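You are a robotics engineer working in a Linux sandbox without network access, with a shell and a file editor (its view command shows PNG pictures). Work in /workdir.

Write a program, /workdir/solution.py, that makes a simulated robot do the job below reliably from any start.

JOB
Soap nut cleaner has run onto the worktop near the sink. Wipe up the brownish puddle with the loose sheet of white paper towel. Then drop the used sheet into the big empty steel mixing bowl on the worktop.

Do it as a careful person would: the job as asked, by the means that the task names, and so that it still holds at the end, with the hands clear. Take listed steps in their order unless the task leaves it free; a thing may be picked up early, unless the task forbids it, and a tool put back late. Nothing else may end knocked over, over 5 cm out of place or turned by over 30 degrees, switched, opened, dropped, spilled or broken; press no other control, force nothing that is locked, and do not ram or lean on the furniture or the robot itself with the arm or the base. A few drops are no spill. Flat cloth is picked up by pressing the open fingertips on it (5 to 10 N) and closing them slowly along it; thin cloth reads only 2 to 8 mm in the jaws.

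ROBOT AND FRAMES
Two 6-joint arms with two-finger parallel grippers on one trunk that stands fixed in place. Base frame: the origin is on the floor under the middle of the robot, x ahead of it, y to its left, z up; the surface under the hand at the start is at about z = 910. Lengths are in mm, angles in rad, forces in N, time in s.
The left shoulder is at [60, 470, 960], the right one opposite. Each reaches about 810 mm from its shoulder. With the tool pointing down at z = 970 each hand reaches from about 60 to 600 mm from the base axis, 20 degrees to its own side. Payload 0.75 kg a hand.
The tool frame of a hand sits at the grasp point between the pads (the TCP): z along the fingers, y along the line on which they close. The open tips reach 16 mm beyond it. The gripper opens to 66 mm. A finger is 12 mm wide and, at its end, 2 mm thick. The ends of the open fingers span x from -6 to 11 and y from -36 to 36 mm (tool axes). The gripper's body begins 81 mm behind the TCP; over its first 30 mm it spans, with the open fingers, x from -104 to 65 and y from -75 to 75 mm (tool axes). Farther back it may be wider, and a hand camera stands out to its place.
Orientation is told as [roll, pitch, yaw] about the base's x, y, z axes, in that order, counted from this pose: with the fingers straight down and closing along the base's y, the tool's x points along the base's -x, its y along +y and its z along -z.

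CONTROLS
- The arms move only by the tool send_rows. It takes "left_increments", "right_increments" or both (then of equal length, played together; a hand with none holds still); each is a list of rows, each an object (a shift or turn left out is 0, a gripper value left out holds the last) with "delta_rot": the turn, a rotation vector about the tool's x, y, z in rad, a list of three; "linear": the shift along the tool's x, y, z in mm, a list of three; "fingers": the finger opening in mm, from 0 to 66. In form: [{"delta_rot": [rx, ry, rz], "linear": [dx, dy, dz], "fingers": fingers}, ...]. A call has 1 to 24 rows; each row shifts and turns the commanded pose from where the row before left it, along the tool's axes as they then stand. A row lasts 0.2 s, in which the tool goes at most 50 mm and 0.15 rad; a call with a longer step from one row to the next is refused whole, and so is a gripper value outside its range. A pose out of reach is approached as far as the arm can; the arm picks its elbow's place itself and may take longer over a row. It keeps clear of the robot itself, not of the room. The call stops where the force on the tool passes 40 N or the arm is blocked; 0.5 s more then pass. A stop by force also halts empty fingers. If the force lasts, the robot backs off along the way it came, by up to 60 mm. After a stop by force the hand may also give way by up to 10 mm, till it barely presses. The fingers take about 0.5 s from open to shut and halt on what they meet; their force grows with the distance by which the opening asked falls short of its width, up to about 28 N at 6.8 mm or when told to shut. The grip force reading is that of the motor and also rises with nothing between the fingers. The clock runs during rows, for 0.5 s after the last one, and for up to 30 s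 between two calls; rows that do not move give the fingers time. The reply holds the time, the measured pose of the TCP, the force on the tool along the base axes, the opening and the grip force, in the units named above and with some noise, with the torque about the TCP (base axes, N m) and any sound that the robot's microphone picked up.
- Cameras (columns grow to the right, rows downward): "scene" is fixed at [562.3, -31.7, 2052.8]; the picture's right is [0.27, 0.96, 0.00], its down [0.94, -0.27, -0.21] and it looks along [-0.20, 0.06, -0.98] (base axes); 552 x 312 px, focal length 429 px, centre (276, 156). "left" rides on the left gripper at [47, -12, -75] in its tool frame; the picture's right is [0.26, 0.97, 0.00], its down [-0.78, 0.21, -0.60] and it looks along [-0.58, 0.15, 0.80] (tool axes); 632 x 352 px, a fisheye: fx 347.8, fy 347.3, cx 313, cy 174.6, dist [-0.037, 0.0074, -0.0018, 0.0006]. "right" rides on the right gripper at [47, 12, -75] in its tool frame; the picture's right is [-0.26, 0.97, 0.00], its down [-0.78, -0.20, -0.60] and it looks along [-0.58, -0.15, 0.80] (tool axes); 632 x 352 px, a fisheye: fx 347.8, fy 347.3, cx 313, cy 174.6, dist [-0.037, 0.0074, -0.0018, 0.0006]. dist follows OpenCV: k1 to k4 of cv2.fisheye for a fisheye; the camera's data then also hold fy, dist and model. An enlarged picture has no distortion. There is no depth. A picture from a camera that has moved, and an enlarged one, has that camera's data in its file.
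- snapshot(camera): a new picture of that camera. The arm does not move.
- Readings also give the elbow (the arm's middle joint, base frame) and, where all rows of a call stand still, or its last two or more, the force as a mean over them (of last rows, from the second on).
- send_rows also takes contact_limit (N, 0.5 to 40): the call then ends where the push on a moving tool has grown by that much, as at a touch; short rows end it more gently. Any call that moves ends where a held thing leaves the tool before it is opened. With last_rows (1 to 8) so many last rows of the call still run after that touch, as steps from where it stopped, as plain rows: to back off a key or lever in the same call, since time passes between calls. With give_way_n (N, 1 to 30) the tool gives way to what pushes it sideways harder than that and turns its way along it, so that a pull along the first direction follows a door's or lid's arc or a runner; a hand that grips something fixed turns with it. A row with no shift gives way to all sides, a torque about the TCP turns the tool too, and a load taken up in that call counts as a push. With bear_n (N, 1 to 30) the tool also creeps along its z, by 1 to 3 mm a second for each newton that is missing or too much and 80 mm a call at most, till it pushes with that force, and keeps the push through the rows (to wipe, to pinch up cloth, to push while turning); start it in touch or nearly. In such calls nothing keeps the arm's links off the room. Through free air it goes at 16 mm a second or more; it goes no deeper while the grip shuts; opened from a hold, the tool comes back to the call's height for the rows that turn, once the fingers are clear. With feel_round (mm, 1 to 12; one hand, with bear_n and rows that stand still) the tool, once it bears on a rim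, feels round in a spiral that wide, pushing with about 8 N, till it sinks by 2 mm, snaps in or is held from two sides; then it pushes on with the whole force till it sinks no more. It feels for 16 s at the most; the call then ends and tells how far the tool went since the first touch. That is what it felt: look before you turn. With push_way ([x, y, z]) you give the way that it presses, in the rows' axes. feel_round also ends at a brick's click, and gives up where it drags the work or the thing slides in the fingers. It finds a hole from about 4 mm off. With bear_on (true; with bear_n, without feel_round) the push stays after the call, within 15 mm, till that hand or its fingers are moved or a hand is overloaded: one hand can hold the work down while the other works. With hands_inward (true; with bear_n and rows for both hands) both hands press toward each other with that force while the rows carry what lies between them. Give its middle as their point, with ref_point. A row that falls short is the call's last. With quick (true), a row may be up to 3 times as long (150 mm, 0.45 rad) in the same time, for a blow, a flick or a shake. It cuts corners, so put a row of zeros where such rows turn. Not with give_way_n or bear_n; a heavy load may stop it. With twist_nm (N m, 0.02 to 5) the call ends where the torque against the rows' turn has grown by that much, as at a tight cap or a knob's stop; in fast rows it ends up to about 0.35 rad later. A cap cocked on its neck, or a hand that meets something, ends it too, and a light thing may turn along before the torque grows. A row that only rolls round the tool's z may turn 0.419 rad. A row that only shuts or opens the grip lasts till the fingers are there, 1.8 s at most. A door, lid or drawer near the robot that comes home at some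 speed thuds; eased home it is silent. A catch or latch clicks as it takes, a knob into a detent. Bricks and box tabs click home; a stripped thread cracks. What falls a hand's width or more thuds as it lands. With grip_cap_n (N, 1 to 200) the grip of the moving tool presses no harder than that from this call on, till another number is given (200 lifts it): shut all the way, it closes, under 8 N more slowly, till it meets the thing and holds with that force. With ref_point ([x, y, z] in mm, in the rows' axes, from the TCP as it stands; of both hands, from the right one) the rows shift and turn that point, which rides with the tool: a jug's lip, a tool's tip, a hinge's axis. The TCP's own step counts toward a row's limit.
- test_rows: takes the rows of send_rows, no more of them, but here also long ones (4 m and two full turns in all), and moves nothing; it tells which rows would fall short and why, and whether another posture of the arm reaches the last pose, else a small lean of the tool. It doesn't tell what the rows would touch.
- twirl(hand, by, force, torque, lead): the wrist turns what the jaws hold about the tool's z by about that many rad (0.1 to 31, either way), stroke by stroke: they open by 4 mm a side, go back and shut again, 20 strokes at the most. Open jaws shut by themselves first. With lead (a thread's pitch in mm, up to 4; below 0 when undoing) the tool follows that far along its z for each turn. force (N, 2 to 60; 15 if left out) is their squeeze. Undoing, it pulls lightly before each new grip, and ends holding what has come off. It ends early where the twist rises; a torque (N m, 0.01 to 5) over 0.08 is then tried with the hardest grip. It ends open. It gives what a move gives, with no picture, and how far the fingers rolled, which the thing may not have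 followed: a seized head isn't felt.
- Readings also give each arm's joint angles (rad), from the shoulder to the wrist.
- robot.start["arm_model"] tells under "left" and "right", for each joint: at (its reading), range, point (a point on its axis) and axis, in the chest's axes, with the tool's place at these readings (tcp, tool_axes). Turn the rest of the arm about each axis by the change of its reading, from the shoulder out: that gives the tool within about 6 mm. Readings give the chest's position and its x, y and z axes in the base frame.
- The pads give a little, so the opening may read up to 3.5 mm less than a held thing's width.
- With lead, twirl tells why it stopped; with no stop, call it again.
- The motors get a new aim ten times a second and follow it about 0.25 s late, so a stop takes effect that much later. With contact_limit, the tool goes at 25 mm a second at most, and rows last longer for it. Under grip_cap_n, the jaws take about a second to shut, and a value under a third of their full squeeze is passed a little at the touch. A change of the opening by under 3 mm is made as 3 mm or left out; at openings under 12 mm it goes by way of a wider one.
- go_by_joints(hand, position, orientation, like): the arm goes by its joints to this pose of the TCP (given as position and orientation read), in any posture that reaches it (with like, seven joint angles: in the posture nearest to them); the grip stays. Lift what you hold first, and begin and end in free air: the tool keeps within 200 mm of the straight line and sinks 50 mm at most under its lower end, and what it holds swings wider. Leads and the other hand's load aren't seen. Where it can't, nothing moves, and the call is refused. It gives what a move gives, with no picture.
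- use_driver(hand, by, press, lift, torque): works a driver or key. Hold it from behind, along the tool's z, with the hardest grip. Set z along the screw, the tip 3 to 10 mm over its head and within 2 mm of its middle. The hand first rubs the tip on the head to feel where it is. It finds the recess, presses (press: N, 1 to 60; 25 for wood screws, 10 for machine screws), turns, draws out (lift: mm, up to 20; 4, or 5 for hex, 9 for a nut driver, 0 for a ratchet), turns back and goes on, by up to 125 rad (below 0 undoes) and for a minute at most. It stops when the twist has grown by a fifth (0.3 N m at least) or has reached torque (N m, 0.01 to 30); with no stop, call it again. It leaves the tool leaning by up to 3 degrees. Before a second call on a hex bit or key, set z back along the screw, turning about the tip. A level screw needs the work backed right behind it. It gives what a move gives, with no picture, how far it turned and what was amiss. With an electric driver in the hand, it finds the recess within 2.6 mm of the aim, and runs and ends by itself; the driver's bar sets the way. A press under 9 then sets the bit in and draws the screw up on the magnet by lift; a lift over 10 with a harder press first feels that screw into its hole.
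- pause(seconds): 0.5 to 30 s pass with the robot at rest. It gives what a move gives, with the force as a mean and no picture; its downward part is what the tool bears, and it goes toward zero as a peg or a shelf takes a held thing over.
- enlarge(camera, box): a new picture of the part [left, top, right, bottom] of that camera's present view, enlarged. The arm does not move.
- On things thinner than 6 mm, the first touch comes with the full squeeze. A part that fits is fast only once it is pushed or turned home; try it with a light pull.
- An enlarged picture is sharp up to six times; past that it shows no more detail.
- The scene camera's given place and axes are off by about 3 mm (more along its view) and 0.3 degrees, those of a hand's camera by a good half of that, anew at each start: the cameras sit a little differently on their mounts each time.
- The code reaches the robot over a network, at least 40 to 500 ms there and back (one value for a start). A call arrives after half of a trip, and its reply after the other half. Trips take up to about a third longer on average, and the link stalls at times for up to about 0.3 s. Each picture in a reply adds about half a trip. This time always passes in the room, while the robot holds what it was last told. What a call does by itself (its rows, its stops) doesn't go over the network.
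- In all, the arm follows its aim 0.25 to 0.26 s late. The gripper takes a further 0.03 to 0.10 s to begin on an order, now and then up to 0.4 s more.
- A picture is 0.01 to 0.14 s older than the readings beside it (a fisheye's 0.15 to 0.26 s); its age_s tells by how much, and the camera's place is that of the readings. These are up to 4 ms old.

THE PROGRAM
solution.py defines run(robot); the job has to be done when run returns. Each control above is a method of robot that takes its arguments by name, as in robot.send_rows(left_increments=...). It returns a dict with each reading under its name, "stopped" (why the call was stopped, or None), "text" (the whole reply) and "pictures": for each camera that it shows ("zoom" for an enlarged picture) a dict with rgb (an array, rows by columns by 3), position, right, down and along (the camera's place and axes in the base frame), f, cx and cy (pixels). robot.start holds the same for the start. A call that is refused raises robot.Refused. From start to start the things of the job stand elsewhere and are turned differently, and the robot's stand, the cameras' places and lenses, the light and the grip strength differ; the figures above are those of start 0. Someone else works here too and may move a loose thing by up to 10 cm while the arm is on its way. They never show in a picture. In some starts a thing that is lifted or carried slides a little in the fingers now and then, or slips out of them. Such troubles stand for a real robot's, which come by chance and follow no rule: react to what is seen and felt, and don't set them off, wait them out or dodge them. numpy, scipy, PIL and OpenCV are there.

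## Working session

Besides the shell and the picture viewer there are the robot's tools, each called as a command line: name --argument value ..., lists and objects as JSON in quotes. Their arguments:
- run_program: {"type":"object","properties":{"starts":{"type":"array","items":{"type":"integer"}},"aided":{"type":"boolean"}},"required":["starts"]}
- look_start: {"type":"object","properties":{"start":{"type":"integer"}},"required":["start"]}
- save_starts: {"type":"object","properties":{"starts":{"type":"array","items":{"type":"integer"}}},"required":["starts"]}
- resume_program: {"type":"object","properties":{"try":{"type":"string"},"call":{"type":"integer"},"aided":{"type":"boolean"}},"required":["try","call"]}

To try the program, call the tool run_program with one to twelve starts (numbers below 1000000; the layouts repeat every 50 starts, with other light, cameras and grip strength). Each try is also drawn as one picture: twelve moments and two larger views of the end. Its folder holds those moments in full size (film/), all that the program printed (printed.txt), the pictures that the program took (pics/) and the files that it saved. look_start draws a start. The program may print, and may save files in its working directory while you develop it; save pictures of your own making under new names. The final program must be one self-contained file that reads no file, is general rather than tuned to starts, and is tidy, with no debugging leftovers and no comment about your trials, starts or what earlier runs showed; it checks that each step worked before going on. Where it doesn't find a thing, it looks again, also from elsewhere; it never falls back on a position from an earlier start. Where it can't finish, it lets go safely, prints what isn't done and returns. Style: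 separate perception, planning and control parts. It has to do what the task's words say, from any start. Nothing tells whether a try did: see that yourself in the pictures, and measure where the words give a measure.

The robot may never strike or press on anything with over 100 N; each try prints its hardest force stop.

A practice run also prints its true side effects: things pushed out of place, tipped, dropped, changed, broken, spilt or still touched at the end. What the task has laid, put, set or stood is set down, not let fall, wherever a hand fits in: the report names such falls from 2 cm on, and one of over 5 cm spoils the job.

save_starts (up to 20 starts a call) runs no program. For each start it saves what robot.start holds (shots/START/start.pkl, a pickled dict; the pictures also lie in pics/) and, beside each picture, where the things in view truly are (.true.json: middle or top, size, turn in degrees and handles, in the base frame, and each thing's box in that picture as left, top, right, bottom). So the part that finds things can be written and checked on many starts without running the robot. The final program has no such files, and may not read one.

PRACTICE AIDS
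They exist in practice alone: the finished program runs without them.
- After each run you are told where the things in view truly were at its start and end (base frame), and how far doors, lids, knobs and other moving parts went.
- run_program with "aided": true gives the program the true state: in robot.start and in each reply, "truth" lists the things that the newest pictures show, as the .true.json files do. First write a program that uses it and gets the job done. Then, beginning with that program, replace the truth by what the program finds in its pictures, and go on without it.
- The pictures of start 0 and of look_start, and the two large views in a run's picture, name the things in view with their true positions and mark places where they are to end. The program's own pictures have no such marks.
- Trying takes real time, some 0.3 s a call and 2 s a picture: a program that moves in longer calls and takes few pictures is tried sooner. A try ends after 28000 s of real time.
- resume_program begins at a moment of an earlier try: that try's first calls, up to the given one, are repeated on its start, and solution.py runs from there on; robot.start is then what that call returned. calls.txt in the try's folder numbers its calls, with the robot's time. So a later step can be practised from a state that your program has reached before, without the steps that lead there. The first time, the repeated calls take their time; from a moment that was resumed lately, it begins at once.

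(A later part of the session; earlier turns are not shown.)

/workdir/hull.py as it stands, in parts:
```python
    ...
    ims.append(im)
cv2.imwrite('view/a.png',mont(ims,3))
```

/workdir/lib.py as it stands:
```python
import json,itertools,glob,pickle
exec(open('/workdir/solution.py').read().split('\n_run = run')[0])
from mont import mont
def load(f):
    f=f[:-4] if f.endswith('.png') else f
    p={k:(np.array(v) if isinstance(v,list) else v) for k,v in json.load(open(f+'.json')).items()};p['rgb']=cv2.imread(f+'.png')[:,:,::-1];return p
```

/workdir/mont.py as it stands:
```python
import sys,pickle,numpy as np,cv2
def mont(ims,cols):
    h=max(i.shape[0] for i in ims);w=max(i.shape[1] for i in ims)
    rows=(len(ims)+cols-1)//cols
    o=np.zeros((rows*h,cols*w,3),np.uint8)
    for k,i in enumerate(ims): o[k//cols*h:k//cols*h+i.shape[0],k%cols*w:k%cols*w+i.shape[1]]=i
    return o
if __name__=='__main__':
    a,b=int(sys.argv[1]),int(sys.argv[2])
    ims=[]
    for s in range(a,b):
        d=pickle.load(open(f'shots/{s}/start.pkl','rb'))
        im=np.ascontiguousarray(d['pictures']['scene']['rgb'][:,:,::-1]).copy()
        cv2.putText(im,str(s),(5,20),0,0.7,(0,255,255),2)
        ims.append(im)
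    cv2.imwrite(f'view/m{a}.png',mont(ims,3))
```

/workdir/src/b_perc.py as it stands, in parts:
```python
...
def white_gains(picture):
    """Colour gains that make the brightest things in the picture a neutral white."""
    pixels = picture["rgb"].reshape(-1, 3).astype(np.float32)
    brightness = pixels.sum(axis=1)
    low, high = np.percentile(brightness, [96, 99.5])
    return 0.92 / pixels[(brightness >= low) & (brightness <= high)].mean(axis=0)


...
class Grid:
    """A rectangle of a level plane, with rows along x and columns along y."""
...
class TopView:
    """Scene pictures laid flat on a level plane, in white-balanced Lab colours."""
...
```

run_program --starts '[2,12,3,4,5,6]'

```text
start 2: the program ran to its end; ended at 44 s after 27 calls; force stops 0; side effects: paper towel is still touched; paper towel was laid on the spill, not wiped over it; picture: runs/008_start2/film.png
truly, at the start (base frame, mm): paper towel middle [655.0, 284.0, 914.0], its own corners [[535.0, 384.0, 910.0], [547.0, 173.0, 914.0], [772.0, 184.0, 911.0], [759.0, 403.0, 910.0]], 96% lying open; steel mixing bowl middle [380.0, -85.0, 972.0], turned 173.0 degrees; soap nut middle [591.0, -565.0, 923.0], turned -90.0 degrees; soap nut middle [603.0, -552.0, 923.0], turned -90.0 degrees; soap nut middle [601.0, -591.0, 922.0], turned -90.0 degrees; soap nut middle [611.0, -573.0, 923.0], turned -90.0 degrees; soap nut middle [625.0, -550.0, 923.0], turned -90.0 degrees; soap nut dish middle [630.0, -560.0, 925.0], turned -90.0 degrees; soap nut middle [636.0, -563.0, 923.0], turned -90.0 degrees; soap nut middle [626.0, -598.0, 922.0], turned -90.0 degrees; soap nut middle [641.0, -584.0, 923.0], turned -90.0 degrees; soap nut middle [653.0, -541.0, 923.0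], turned -90.0 degrees; blender foot middle [624.0, -293.0, 941.0], turned -90.0 degrees; soap nut middle [676.0, -548.0, 923.0], turned -90.0 degrees
truly, at the end (base frame, mm): paper towel middle [652.0, 268.0, 918.0], its own corners [[533.0, 352.0, 922.0], [540.0, 173.0, 911.0], [764.0, 165.0, 911.0], [755.0, 378.0, 911.0]], 86% lying open; steel mixing bowl middle [380.0, -85.0, 972.0], turned 173.0 degrees; spray bottle middle [860.0, 330.0, 1022.0], turned -82.0 degrees; top drawer middle [586.0, 45.0, 777.0], slid to 0.0 (shut 0.0, open 635.0); white board middle [685.0, -50.0, 914.0], turned -88.0 degrees; glass bowl middle [685.0, -50.0, 970.0], turned -90.0 degrees; foam jar middle [940.0, 50.0, 951.0], turned -90.0 degrees; soap nut middle [591.0, -565.0, 923.0], turned -90.0 degrees; second drawer middle [586.0, 45.0, 633.0], slid to 0.0 (shut 0.0, open 635.0); soap nut middle [603.0, -552.0, 923.0], turned -90.0 degrees; soap nut middle [601.0, -591.0, 922.0], turned -90.0 degrees; soap nut middle [611.0, -573.0, 923.0], turned -90.0 degrees; soap nut middle [625.0, -550.0, 923.0], turned -90.0 degrees; soap nut dish middle [630.0, -560.0, 925.0], turned -90.0 degrees; soap nut middle [636.0, -563.0, 923.0], turned -90.0 degrees; soap nut middle [626.0, -598.0, 922.0], turned -90.0 degrees
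truly, parts that move: spray bottle trigger turns from 0 (shut) to 20 (open) degrees: -0 at the start, -0 to -0 on the way, -0 at the end; top drawer slides from 0 (shut) to 635 (open) mm: 0 at the start, 0 to 0 on the way, 0 at the end; second drawer slides from 0 (shut) to 635 (open) mm: 0 at the start, 0 to 0 on the way, 0 at the end
puddle at [387. 145.], bowl at [378. -86.]
lean 20.0 [638. 286. 929.]
roll   0.0 tilt   0.6 z 929.7 F [7.1, -3.4, 11.0] T [0.21, -0.03, 0.1] t 16.7
roll   3.5 tilt  -2.6 z 931.0 F [2.0, -1.3, 10.3] T [0.41, -0.18, 0.05] t 19.3
roll   7.0 tilt  -5.6 z 932.1 F [6.5, -1.8, 16.7] T [0.57, 0.35, 0.05] t 21.7
roll   3.5 tilt  -2.5 z 931.0 F [-6.0, 1.5, 7.4] T [0.17, 0.02, -0.1] t 24.3
roll   0.0 tilt   0.4 z 929.9 F [2.8, -0.5, 10.8] T [0.16, 0.01, -0.11] t 26.4
roll  -3.5 tilt   3.5 z 928.7 F [-4.6, 2.0, 8.1] T [-0.33, -0.36, -0.11] t 29.1
roll  -7.0 tilt   6.3 z 930.5 F [0.0, 0.3, 13.5] T [-0.69, 0.2, -0.09] t 31.2
roll  -3.5 tilt   3.5 z 928.7 F [12.0, -3.9, 15.9] T [0.14, 0.43, 0.1] t 33.8
roll   0.0 tilt   1.1 z 929.6 F [-6.4, 1.2, 8.0] T [0.36, -0.48, 0.04] t 36.0
best -1.6251496233822187
roll  -1.6 tilt   2.1 z 929.3 F [-5.2, 0.9, 8.4] T [0.12, -0.14, -0.02] t 38.4
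pinch [644.1, 289.7, 928.6] 1.8 43.5

start 12: the program ran to its end; ended at 40 s after 28 calls; force stops 0; side effects: paper towel is still touched; paper towel was laid on the spill, not wiped over it; picture: runs/008_start12/film.png
truly, at the start (base frame, mm): paper towel middle [605.0, 234.0, 914.0], its own corners [[485.0, 334.0, 910.0], [497.0, 123.0, 914.0], [722.0, 134.0, 911.0], [709.0, 353.0, 910.0]], 96% lying open; steel mixing bowl middle [345.0, -124.0, 972.0], turned -1.0 degrees; whipping disc middle [497.0, -343.0, 942.0], turned to -0.0 degrees (shut 0.0, open 360.0); soap nut middle [541.0, -615.0, 923.0], turned -90.0 degrees; soap nut middle [553.0, -602.0, 923.0], turned -90.0 degrees; blender foot middle [574.0, -343.0, 941.0], turned -90.0 degrees; soap nut middle [561.0, -623.0, 923.0], turned -90.0 degrees; soap nut middle [575.0, -600.0, 923.0], turned -90.0 degrees; soap nut middle [551.0, -641.0, 922.0], turned -90.0 degrees; soap nut dish middle [580.0, -610.0, 925.0], turned -90.0 degrees; soap nut middle [586.0, -613.0, 923.0], turned -90.0 degrees; soap nut middle [603.0, -591.0, 923.0], turned -90.0 degrees; soap nut middle [576.0, -648.0, 922.0], turned -90.0 degrees; soap nut middle [591.0, -634.0, 923.0], turned -90.0 degrees; soap nut middle [626.0, -598.0, 923.0], turned -90.0 degrees
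truly, at the end (base frame, mm): paper towel middle [607.0, 238.0, 922.0], its own corners [[481.0, 301.0, 919.0], [500.0, 176.0, 945.0], [719.0, 151.0, 914.0], [699.0, 339.0, 913.0]], 70% lying open; steel mixing bowl middle [345.0, -124.0, 972.0], turned -1.0 degrees; spray bottle middle [810.0, 280.0, 1022.0], turned -82.0 degrees; concentrate jar middle [895.0, 125.0, 986.0], turned -90.0 degrees; whipping disc middle [497.0, -343.0, 942.0], turned to -0.0 degrees (shut 0.0, open 360.0); white board middle [635.0, -100.0, 914.0], turned -88.0 degrees; glass bowl middle [635.0, -100.0, 970.0], turned -90.0 degrees; concentrate jar lid middle [895.0, 125.0, 1059.0], turned -90.0 degrees; soap nut middle [541.0, -615.0, 923.0], turned -90.0 degrees; soap nut middle [553.0, -602.0, 923.0], turned -90.0 degrees; blender foot middle [574.0, -343.0, 941.0], turned -90.0 degrees; soap nut middle [561.0, -623.0, 923.0], turned -90.0 degrees; soap nut middle [575.0, -600.0, 923.0], turned -90.0 degrees; soap nut middle [551.0, -641.0, 922.0], turned -90.0 degrees; soap nut dish middle [580.0, -610.0, 925.0], turned -90.0 degrees; soap nut middle [586.0, -613.0, 923.0], turned -90.0 degrees
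truly, parts that move: whipping disc turns from 0 (shut) to 360 (open) degrees: -0 at the start, -0 to -0 on the way, -0 at the end; spray bottle trigger turns from 0 (shut) to 20 (open) degrees: -0 at the start, -0 to -0 on the way, -0 at the end; top drawer slides from 0 (shut) to 635 (open) mm: 0 at the start, 0 to 0 on the way, 0 at the end
puddle at [341.  95.], bowl at [ 348. -126.]
lean 20.0 [604. 238. 929.]
roll   0.0 tilt  -0.4 z 929.6 F [4.0, -1.5, 10.6] T [-0.17, 0.21, -0.15] t 16.5
roll   3.5 tilt  -3.0 z 929.2 F [7.3, -3.2, 13.1] T [0.7, 0.2, 0.09] t 18.6
roll   7.0 tilt  -6.1 z 931.6 F [-9.0, 3.7, 9.0] T [0.49, -0.29, 0.02] t 20.6
roll   3.5 tilt  -3.3 z 929.8 F [2.1, -2.1, 8.7] T [0.19, -0.52, 0.06] t 22.7
roll   0.0 tilt  -1.0 z 929.5 F [5.6, -0.5, 11.5] T [-0.55, -0.12, -0.06] t 24.6
roll  -3.5 tilt   2.4 z 931.0 F [-3.2, 2.1, 9.1] T [-0.65, -0.15, -0.1] t 26.7
roll  -7.0 tilt   5.5 z 932.4 F [-7.1, 3.7, 10.6] T [-0.61, -0.15, -0.12] t 28.7
roll  -3.5 tilt   2.4 z 930.9 F [-1.4, 0.3, 9.0] T [-0.44, -0.31, 0.01] t 30.8
roll   0.0 tilt  -0.6 z 929.8 F [5.1, -1.7, 13.0] T [-0.08, 0.41, 0.02] t 32.7
best 0.8407332571220277
roll   0.8 tilt  -1.2 z 929.5 F [5.2, -2.0, 11.1] T [-0.12, 0.28, 0.04] t 34.4
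pinch [606.2, 230.0, 929.0] 1.8 39.8

start 3: the program ran to its end; ended at 44 s after 27 calls; force stops 0; side effects: paper towel is still touched; paper towel was laid on the spill, not wiped over it; picture: runs/008_start3/film.png
truly, at the start (base frame, mm): paper towel middle [605.0, 234.0, 914.0], its own corners [[485.0, 334.0, 910.0], [497.0, 123.0, 914.0], [722.0, 134.0, 911.0], [709.0, 353.0, 910.0]], 96% lying open; steel mixing bowl middle [334.0, -186.0, 972.0], turned 92.0 degrees; soap nut middle [541.0, -615.0, 923.0], turned -90.0 degrees; soap nut middle [553.0, -602.0, 923.0], turned -90.0 degrees; blender foot middle [574.0, -343.0, 941.0], turned -90.0 degrees; soap nut middle [561.0, -623.0, 923.0], turned -90.0 degrees; soap nut middle [575.0, -600.0, 923.0], turned -90.0 degrees; soap nut middle [551.0, -641.0, 922.0], turned -90.0 degrees; soap nut dish middle [580.0, -610.0, 925.0], turned -90.0 degrees; soap nut middle [586.0, -613.0, 923.0], turned -90.0 degrees; soap nut middle [603.0, -591.0, 923.0], turned -90.0 degrees; soap nut middle [576.0, -648.0, 922.0], turned -90.0 degrees; soap nut middle [591.0, -634.0, 923.0], turned -90.0 degrees; soap nut middle [626.0, -598.0, 923.0], turned -90.0 degrees
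truly, at the end (base frame, mm): paper towel middle [613.0, 249.0, 917.0], its own corners [[483.0, 326.0, 910.0], [528.0, 128.0, 910.0], [740.0, 194.0, 924.0], [703.0, 372.0, 910.0]], 85% lying open; steel mixing bowl middle [334.0, -186.0, 972.0], turned 92.0 degrees; spray bottle middle [810.0, 280.0, 1022.0], turned -82.0 degrees; spray bottle trigger middle [806.0, 310.0, 1090.0], turned to -0.0 degrees (shut 0.0, open 20.0); top drawer middle [536.0, -5.0, 777.0], slid to 0.0 (shut 0.0, open 635.0); concentrate jar middle [895.0, 125.0, 986.0], turned -90.0 degrees; concentrate jar lid middle [895.0, 125.0, 1059.0], turned -90.0 degrees; white board middle [635.0, -100.0, 914.0], turned -88.0 degrees; glass bowl middle [635.0, -100.0, 970.0], turned -90.0 degrees; foam jar middle [890.0, 0.0, 951.0], turned -90.0 degrees; foam jar lid middle [890.0, 0.0, 989.0], turned -90.0 degrees; soap nut middle [541.0, -615.0, 923.0], turned -90.0 degrees; soap nut middle [553.0, -602.0, 923.0], turned -90.0 degrees; blender foot middle [574.0, -343.0, 941.0], turned -90.0 degrees; soap nut middle [561.0, -623.0, 923.0], turned -90.0 degrees; soap nut middle [575.0, -600.0, 923.0], turned -90.0 degrees
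truly, parts that move: whipping disc turns from 0 (shut) to 360 (open) degrees: -0 at the start, -0 to -0 on the way, -0 at the end; spray bottle trigger turns from 0 (shut) to 20 (open) degrees: -0 at the start, -0 to -0 on the way, -0 at the end; top drawer slides from 0 (shut) to 635 (open) mm: 0 at the start, 0 to 0 on the way, 0 at the end
puddle at [349.  99.], bowl at [ 340. -186.]
lean 20.0 [614. 236. 929.]
roll   0.0 tilt   0.0 z 927.4 F [11.2, -4.8, 16.1] T [-0.12, 0.46, -0.11] t 15.1
roll   3.5 tilt  -2.8 z 926.6 F [14.1, -5.8, 16.9] T [0.34, 0.14, -0.01] t 17.3
roll   7.0 tilt  -5.6 z 929.1 F [3.6, -1.7, 18.0] T [0.7, 0.09, -0.03] t 19.4
roll   3.5 tilt  -2.9 z 926.9 F [6.8, -3.3, 13.4] T [0.38, 0.14, -0.08] t 21.6
roll   0.0 tilt  -0.3 z 927.2 F [2.0, 0.4, 10.9] T [-0.61, -0.19, -0.11] t 23.7
roll  -3.5 tilt   3.2 z 928.4 F [-5.3, 2.3, 11.7] T [-0.63, -0.15, -0.1] t 25.9
roll  -7.0 tilt   6.3 z 929.8 F [5.9, -3.8, 17.9] T [-0.25, 0.51, -0.07] t 28.0
roll  -3.5 tilt   3.2 z 928.6 F [7.0, -3.6, 17.4] T [-0.14, 0.49, -0.04] t 30.2
roll   0.0 tilt  -0.2 z 927.4 F [4.8, -2.0, 12.5] T [-0.24, -0.05, 0.1] t 32.3
best 0.7165222858091088
roll   0.7 tilt  -0.6 z 927.2 F [0.6, -1.0, 14.0] T [-0.11, 0.4, 0.05] t 34.1
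pinch [618.0, 229.5, 926.4] 1.4 43.6

start 4: the program ran to its end; ended at 40 s after 26 calls; force stops 0; side effects: paper towel is still touched; paper towel was laid on the spill, not wiped over it; picture: runs/008_start4/film.png
truly, at the start (base frame, mm): paper towel middle [655.0, 234.0, 914.0], its own corners [[535.0, 334.0, 910.0], [547.0, 123.0, 914.0], [772.0, 134.0, 911.0], [759.0, 353.0, 910.0]], 96% lying open; steel mixing bowl middle [378.0, -156.0, 972.0], turned -4.0 degrees; soap nut middle [591.0, -615.0, 923.0], turned -90.0 degrees; soap nut middle [603.0, -602.0, 923.0], turned -90.0 degrees; soap nut middle [611.0, -623.0, 923.0], turned -90.0 degrees; soap nut middle [601.0, -641.0, 922.0], turned -90.0 degrees; soap nut middle [625.0, -600.0, 923.0], turned -90.0 degrees; blender foot middle [624.0, -343.0, 941.0], turned -90.0 degrees; soap nut dish middle [630.0, -610.0, 925.0], turned -90.0 degrees; soap nut middle [636.0, -613.0, 923.0], turned -90.0 degrees; soap nut middle [626.0, -648.0, 922.0], turned -90.0 degrees; soap nut middle [653.0, -591.0, 923.0], turned -90.0 degrees; soap nut middle [641.0, -634.0, 923.0], turned -90.0 degrees
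truly, at the end (base frame, mm): paper towel middle [659.0, 243.0, 916.0], its own corners [[528.0, 309.0, 922.0], [565.0, 138.0, 910.0], [787.0, 176.0, 915.0], [746.0, 361.0, 914.0]], 81% lying open; steel mixing bowl middle [378.0, -156.0, 972.0], turned -4.0 degrees; spray bottle middle [860.0, 280.0, 1022.0], turned -82.0 degrees; top drawer middle [586.0, -5.0, 777.0], slid to 0.0 (shut 0.0, open 635.0); white board middle [685.0, -100.0, 914.0], turned -88.0 degrees; glass bowl middle [685.0, -100.0, 970.0], turned -90.0 degrees; second drawer middle [586.0, -5.0, 633.0], slid to 0.0 (shut 0.0, open 635.0); soap nut middle [591.0, -615.0, 923.0], turned -90.0 degrees; soap nut middle [603.0, -602.0, 923.0], turned -90.0 degrees; soap nut middle [611.0, -623.0, 923.0], turned -90.0 degrees; soap nut middle [601.0, -641.0, 922.0], turned -90.0 degrees; soap nut middle [625.0, -600.0, 923.0], turned -90.0 degrees; blender foot middle [624.0, -343.0, 941.0], turned -90.0 degrees; soap nut dish middle [630.0, -610.0, 925.0], turned -90.0 degrees; soap nut middle [636.0, -613.0, 923.0], turned -90.0 degrees; soap nut middle [626.0, -648.0, 922.0], turned -90.0 degrees
truly, parts that move: spray bottle trigger turns from 0 (shut) to 20 (open) degrees: -0 at the start, -0 to -0 on the way, -0 at the end; top drawer slides from 0 (shut) to 635 (open) mm: 0 at the start, 0 to 0 on the way, 0 at the end; second drawer slides from 0 (shut) to 635 (open) mm: 0 at the start, 0 to 0 on the way, 0 at the end
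puddle at [385.  97.], bowl at [ 374. -160.]
lean 24.0 [644. 234. 929.]
roll   0.0 tilt   0.1 z 931.5 F [15.9, -5.7, 11.8] T [-0.07, 0.38, -0.14] t 13.2
roll   3.5 tilt  -2.1 z 932.1 F [9.9, -5.1, 14.9] T [0.73, 0.29, 0.06] t 15.4
roll   7.0 tilt  -5.6 z 934.6 F [4.3, -0.8, 14.3] T [0.77, 0.31, 0.04] t 17.4
roll   3.5 tilt  -2.5 z 932.5 F [9.5, -3.9, 14.8] T [0.44, 0.36, -0.04] t 19.7
roll   0.0 tilt  -0.3 z 931.6 F [15.2, -5.2, 16.4] T [-0.3, 0.69, -0.12] t 21.7
roll  -3.5 tilt   3.0 z 932.9 F [11.8, -5.1, 17.2] T [-0.37, 0.54, -0.12] t 23.9
roll  -7.0 tilt   6.0 z 934.1 F [14.5, -7.4, 19.9] T [-0.36, 0.68, -0.09] t 26.0
roll  -3.5 tilt   3.2 z 933.0 F [15.9, -6.9, 18.1] T [-0.15, 0.61, -0.07] t 28.2
roll   0.0 tilt   0.1 z 931.5 F [12.7, -4.2, 15.0] T [-0.3, 0.12, -0.11] t 30.2
best -0.5242740705052679
roll  -0.5 tilt   0.3 z 931.6 F [17.1, -5.4, 16.2] T [-0.41, 0.33, -0.16] t 32.1
pinch [648.0, 228.9, 931.2] 1.7 39.9

start 5: the program ran to its end; ended at 41 s after 27 calls; force stops 0; side effects: paper towel is still touched; paper towel was laid on the spill, not wiped over it; picture: runs/008_start5/film.png
truly, at the start (base frame, mm): paper towel middle [655.0, 184.0, 914.0], its own corners [[535.0, 284.0, 910.0], [547.0, 73.0, 914.0], [772.0, 84.0, 911.0], [759.0, 303.0, 910.0]], 96% lying open; steel mixing bowl middle [398.0, -183.0, 972.0], turned 91.0 degrees; whipping disc middle [547.0, -393.0, 942.0], turned to -0.0 degrees (shut 0.0, open 360.0); blender foot middle [624.0, -393.0, 941.0], turned -90.0 degrees; soap nut middle [591.0, -665.0, 923.0], turned -90.0 degrees; soap nut middle [603.0, -652.0, 923.0], turned -90.0 degrees; soap nut middle [625.0, -650.0, 923.0], turned -90.0 degrees; soap nut middle [611.0, -673.0, 923.0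], turned -90.0 degrees; soap nut middle [601.0, -691.0, 922.0], turned -90.0 degrees; soap nut dish middle [630.0, -660.0, 925.0], turned -90.0 degrees
truly, at the end (base frame, mm): paper towel middle [661.0, 186.0, 925.0], its own corners [[554.0, 279.0, 946.0], [559.0, 101.0, 910.0], [782.0, 124.0, 920.0], [755.0, 252.0, 955.0]], 64% lying open; steel mixing bowl middle [398.0, -183.0, 972.0], turned 91.0 degrees; spray bottle middle [860.0, 230.0, 1022.0], turned -82.0 degrees; spray bottle trigger middle [856.0, 260.0, 1090.0], turned to -0.0 degrees (shut 0.0, open 20.0); top drawer middle [586.0, -55.0, 777.0], slid to 0.0 (shut 0.0, open 635.0); concentrate jar middle [945.0, 75.0, 986.0], turned -90.0 degrees; white board middle [685.0, -150.0, 914.0], turned -88.0 degrees; glass bowl middle [685.0, -150.0, 970.0], turned -90.0 degrees; concentrate jar lid middle [945.0, 75.0, 1059.0], turned -90.0 degrees; whipping disc middle [547.0, -393.0, 942.0], turned to -0.0 degrees (shut 0.0, open 360.0); foam jar middle [940.0, -50.0, 951.0], turned -90.0 degrees; foam jar lid middle [940.0, -50.0, 989.0], turned -90.0 degrees; second drawer middle [586.0, -55.0, 633.0], slid to 0.0 (shut 0.0, open 635.0); blender foot middle [624.0, -393.0, 941.0], turned -90.0 degrees; soap nut middle [591.0, -665.0, 923.0], turned -90.0 degrees; soap nut middle [603.0, -652.0, 923.0], turned -90.0 degrees
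truly, parts that move: whipping disc turns from 0 (shut) to 360 (open) degrees: -0 at the start, -0 to -0 on the way, -0 at the end; spray bottle trigger turns from 0 (shut) to 20 (open) degrees: -0 at the start, -0 to -0 on the way, -0 at the end; top drawer slides from 0 (shut) to 635 (open) mm: 0 at the start, 0 to 0 on the way, 0 at the end; second drawer slides from 0 (shut) to 635 (open) mm: 0 at the start, 0 to 0 on the way, 0 at the end
puddle at [393.  44.], bowl at [ 398. -190.]
lean 32.0 [660. 182. 929.]
roll   0.0 tilt  -0.0 z 924.8 F [9.9, -3.0, 12.1] T [-0.16, 0.27, -0.06] t 14.8
roll   3.5 tilt  -2.1 z 925.5 F [3.9, -2.9, 12.9] T [0.6, -0.05, 0.07] t 16.9
roll   7.0 tilt  -5.0 z 927.6 F [-0.2, 1.1, 12.7] T [0.43, -0.26, 0.13] t 18.9
roll   3.5 tilt  -2.0 z 925.5 F [5.3, -2.2, 14.8] T [0.39, -0.04, 0.05] t 21.1
roll   0.0 tilt  -0.1 z 924.9 F [6.1, -2.0, 14.1] T [-0.22, 0.34, -0.12] t 23.1
roll  -3.5 tilt   2.5 z 926.1 F [-2.0, 2.1, 10.5] T [-0.64, -0.11, -0.14] t 25.2
roll  -7.0 tilt   5.3 z 927.5 F [3.6, -2.3, 14.5] T [-0.59, 0.15, -0.16] t 27.2
roll  -3.5 tilt   2.8 z 926.1 F [4.0, -2.5, 12.9] T [-0.5, -0.03, -0.01] t 29.3
roll   0.0 tilt  -0.1 z 925.0 F [0.5, 0.0, 11.0] T [-0.02, 0.19, 0.08] t 31.3
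best -0.11778336600063832
roll  -0.1 tilt  -0.1 z 924.9 F [-1.2, 0.9, 10.5] T [-0.05, 0.11, 0.08] t 33.0
pinch [663.8, 177.8, 924.9] 2.0 40.6

start 6: the program ran to its end; ended at 41 s after 27 calls; force stops 0; side effects: paper towel is still touched; paper towel was laid on the spill, not wiped over it; picture: runs/008_start6/film.png
truly, at the start (base frame, mm): paper towel middle [655.0, 234.0, 914.0], its own corners [[535.0, 334.0, 910.0], [547.0, 123.0, 914.0], [772.0, 134.0, 911.0], [759.0, 353.0, 910.0]], 96% lying open; steel mixing bowl middle [382.0, -166.0, 972.0], turned 3.0 degrees; whipping disc middle [547.0, -343.0, 942.0], turned to -0.0 degrees (shut 0.0, open 360.0); soap nut middle [591.0, -615.0, 923.0], turned -90.0 degrees; soap nut middle [603.0, -602.0, 923.0], turned -90.0 degrees; soap nut middle [611.0, -623.0, 923.0], turned -90.0 degrees; soap nut middle [601.0, -641.0, 922.0], turned -90.0 degrees; blender foot middle [624.0, -343.0, 941.0], turned -90.0 degrees; soap nut middle [625.0, -600.0, 923.0], turned -90.0 degrees; soap nut dish middle [630.0, -610.0, 925.0], turned -90.0 degrees; soap nut middle [636.0, -613.0, 923.0], turned -90.0 degrees; soap nut middle [626.0, -648.0, 922.0], turned -90.0 degrees; soap nut middle [653.0, -591.0, 923.0], turned -90.0 degrees; soap nut middle [641.0, -634.0, 923.0], turned -90.0 degrees
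truly, at the end (base frame, mm): paper towel middle [664.0, 250.0, 916.0], its own corners [[538.0, 330.0, 910.0], [554.0, 162.0, 910.0], [779.0, 148.0, 915.0], [759.0, 373.0, 910.0]], 89% lying open; steel mixing bowl middle [382.0, -166.0, 972.0], turned 3.0 degrees; spray bottle middle [860.0, 280.0, 1022.0], turned -82.0 degrees; top drawer middle [586.0, -5.0, 777.0], slid to 0.0 (shut 0.0, open 635.0); concentrate jar middle [945.0, 125.0, 986.0], turned -90.0 degrees; concentrate jar lid middle [945.0, 125.0, 1059.0], turned -90.0 degrees; white board middle [685.0, -100.0, 914.0], turned -88.0 degrees; glass bowl middle [685.0, -100.0, 970.0], turned -90.0 degrees; whipping disc middle [547.0, -343.0, 942.0], turned to -0.0 degrees (shut 0.0, open 360.0); foam jar middle [940.0, 0.0, 951.0], turned -90.0 degrees; foam jar lid middle [940.0, 0.0, 989.0], turned -90.0 degrees; second drawer middle [586.0, -5.0, 633.0], slid to 0.0 (shut 0.0, open 635.0); soap nut middle [591.0, -615.0, 923.0], turned -90.0 degrees; soap nut middle [603.0, -602.0, 923.0], turned -90.0 degrees; soap nut middle [611.0, -623.0, 923.0], turned -90.0 degrees; soap nut middle [601.0, -641.0, 922.0], turned -90.0 degrees
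truly, parts that move: whipping disc turns from 0 (shut) to 360 (open) degrees: -0 at the start, -0 to -0 on the way, -0 at the end; spray bottle trigger turns from 0 (shut) to 20 (open) degrees: -0 at the start, -0 to -0 on the way, -0 at the end; top drawer slides from 0 (shut) to 635 (open) mm: 0 at the start, 0 to 0 on the way, 0 at the end; second drawer slides from 0 (shut) to 635 (open) mm: 0 at the start, 0 to 0 on the way, 0 at the end
puddle at [390. 100.], bowl at [ 378. -166.]
lean 28.0 [658. 238. 929.]
roll   0.0 tilt   0.0 z 930.9 F [5.0, -2.7, 11.9] T [-0.21, 0.07, -0.14] t 14.6
roll   3.5 tilt  -3.1 z 929.7 F [8.1, -3.3, 12.3] T [-0.29, 0.07, -0.07] t 16.7
roll   7.0 tilt  -5.2 z 930.6 F [-6.5, 1.0, 10.5] T [0.47, -0.36, 0.12] t 18.8
roll   3.5 tilt  -3.6 z 929.6 F [-3.4, 1.0, 8.4] T [-0.51, -0.18, -0.04] t 20.9
roll   0.0 tilt  -0.4 z 930.6 F [9.7, -3.4, 15.7] T [-0.27, 0.51, -0.11] t 22.9
roll  -3.5 tilt   3.0 z 931.6 F [3.0, -0.3, 12.1] T [-0.43, 0.13, -0.14] t 25.0
roll  -7.0 tilt   5.9 z 932.3 F [0.5, -0.8, 12.6] T [-0.34, 0.25, -0.09] t 27.0
roll  -3.5 tilt   2.9 z 931.8 F [-1.6, -0.1, 12.3] T [-0.05, 0.35, 0.03] t 29.1
roll   0.0 tilt  -0.2 z 930.5 F [5.1, -2.1, 10.5] T [-0.25, -0.12, 0.09] t 31.1
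best 1.8516283018745434
roll   1.9 tilt  -2.1 z 930.0 F [7.4, -3.6, 12.0] T [-0.21, 0.14, 0.09] t 33.0
pinch [663.1, 237.0, 928.8] 1.0 40.8
```

```bash
cd /workdir && python3 - <<'E'
from lib import *
ims=[]
for f in ('007_start2/pics/084_scene','007_start7/pics/039_scene','007_start12/pics/056_scene','007_start1/pics/040_scene'):
    p=load('runs/'+f);G=Grid((100,-500),(950,800),1.5);v=TopView(G,[p],white_gains(p))
    im=(cv2.cvtColor(v.lab,cv2.COLOR_LAB2BGR)*255*v.seen[...,None]).astype('u1')[::-1,::-1].copy()
    for x in range(100,950,100): cv2.putText(im,str(x),(2,int((950-x)/1.5)),0,0.45,(0,255,255),1)
    for y in range(-400,800,100): cv2.putText(im,'|'+str(y),(int((800-y)/1.5),12),0,0.45,(0,255,255),1)
    ims.append(im)
cv2.imwrite('view/a.png',mont(ims,2))
E
```

```text
(no output)
```

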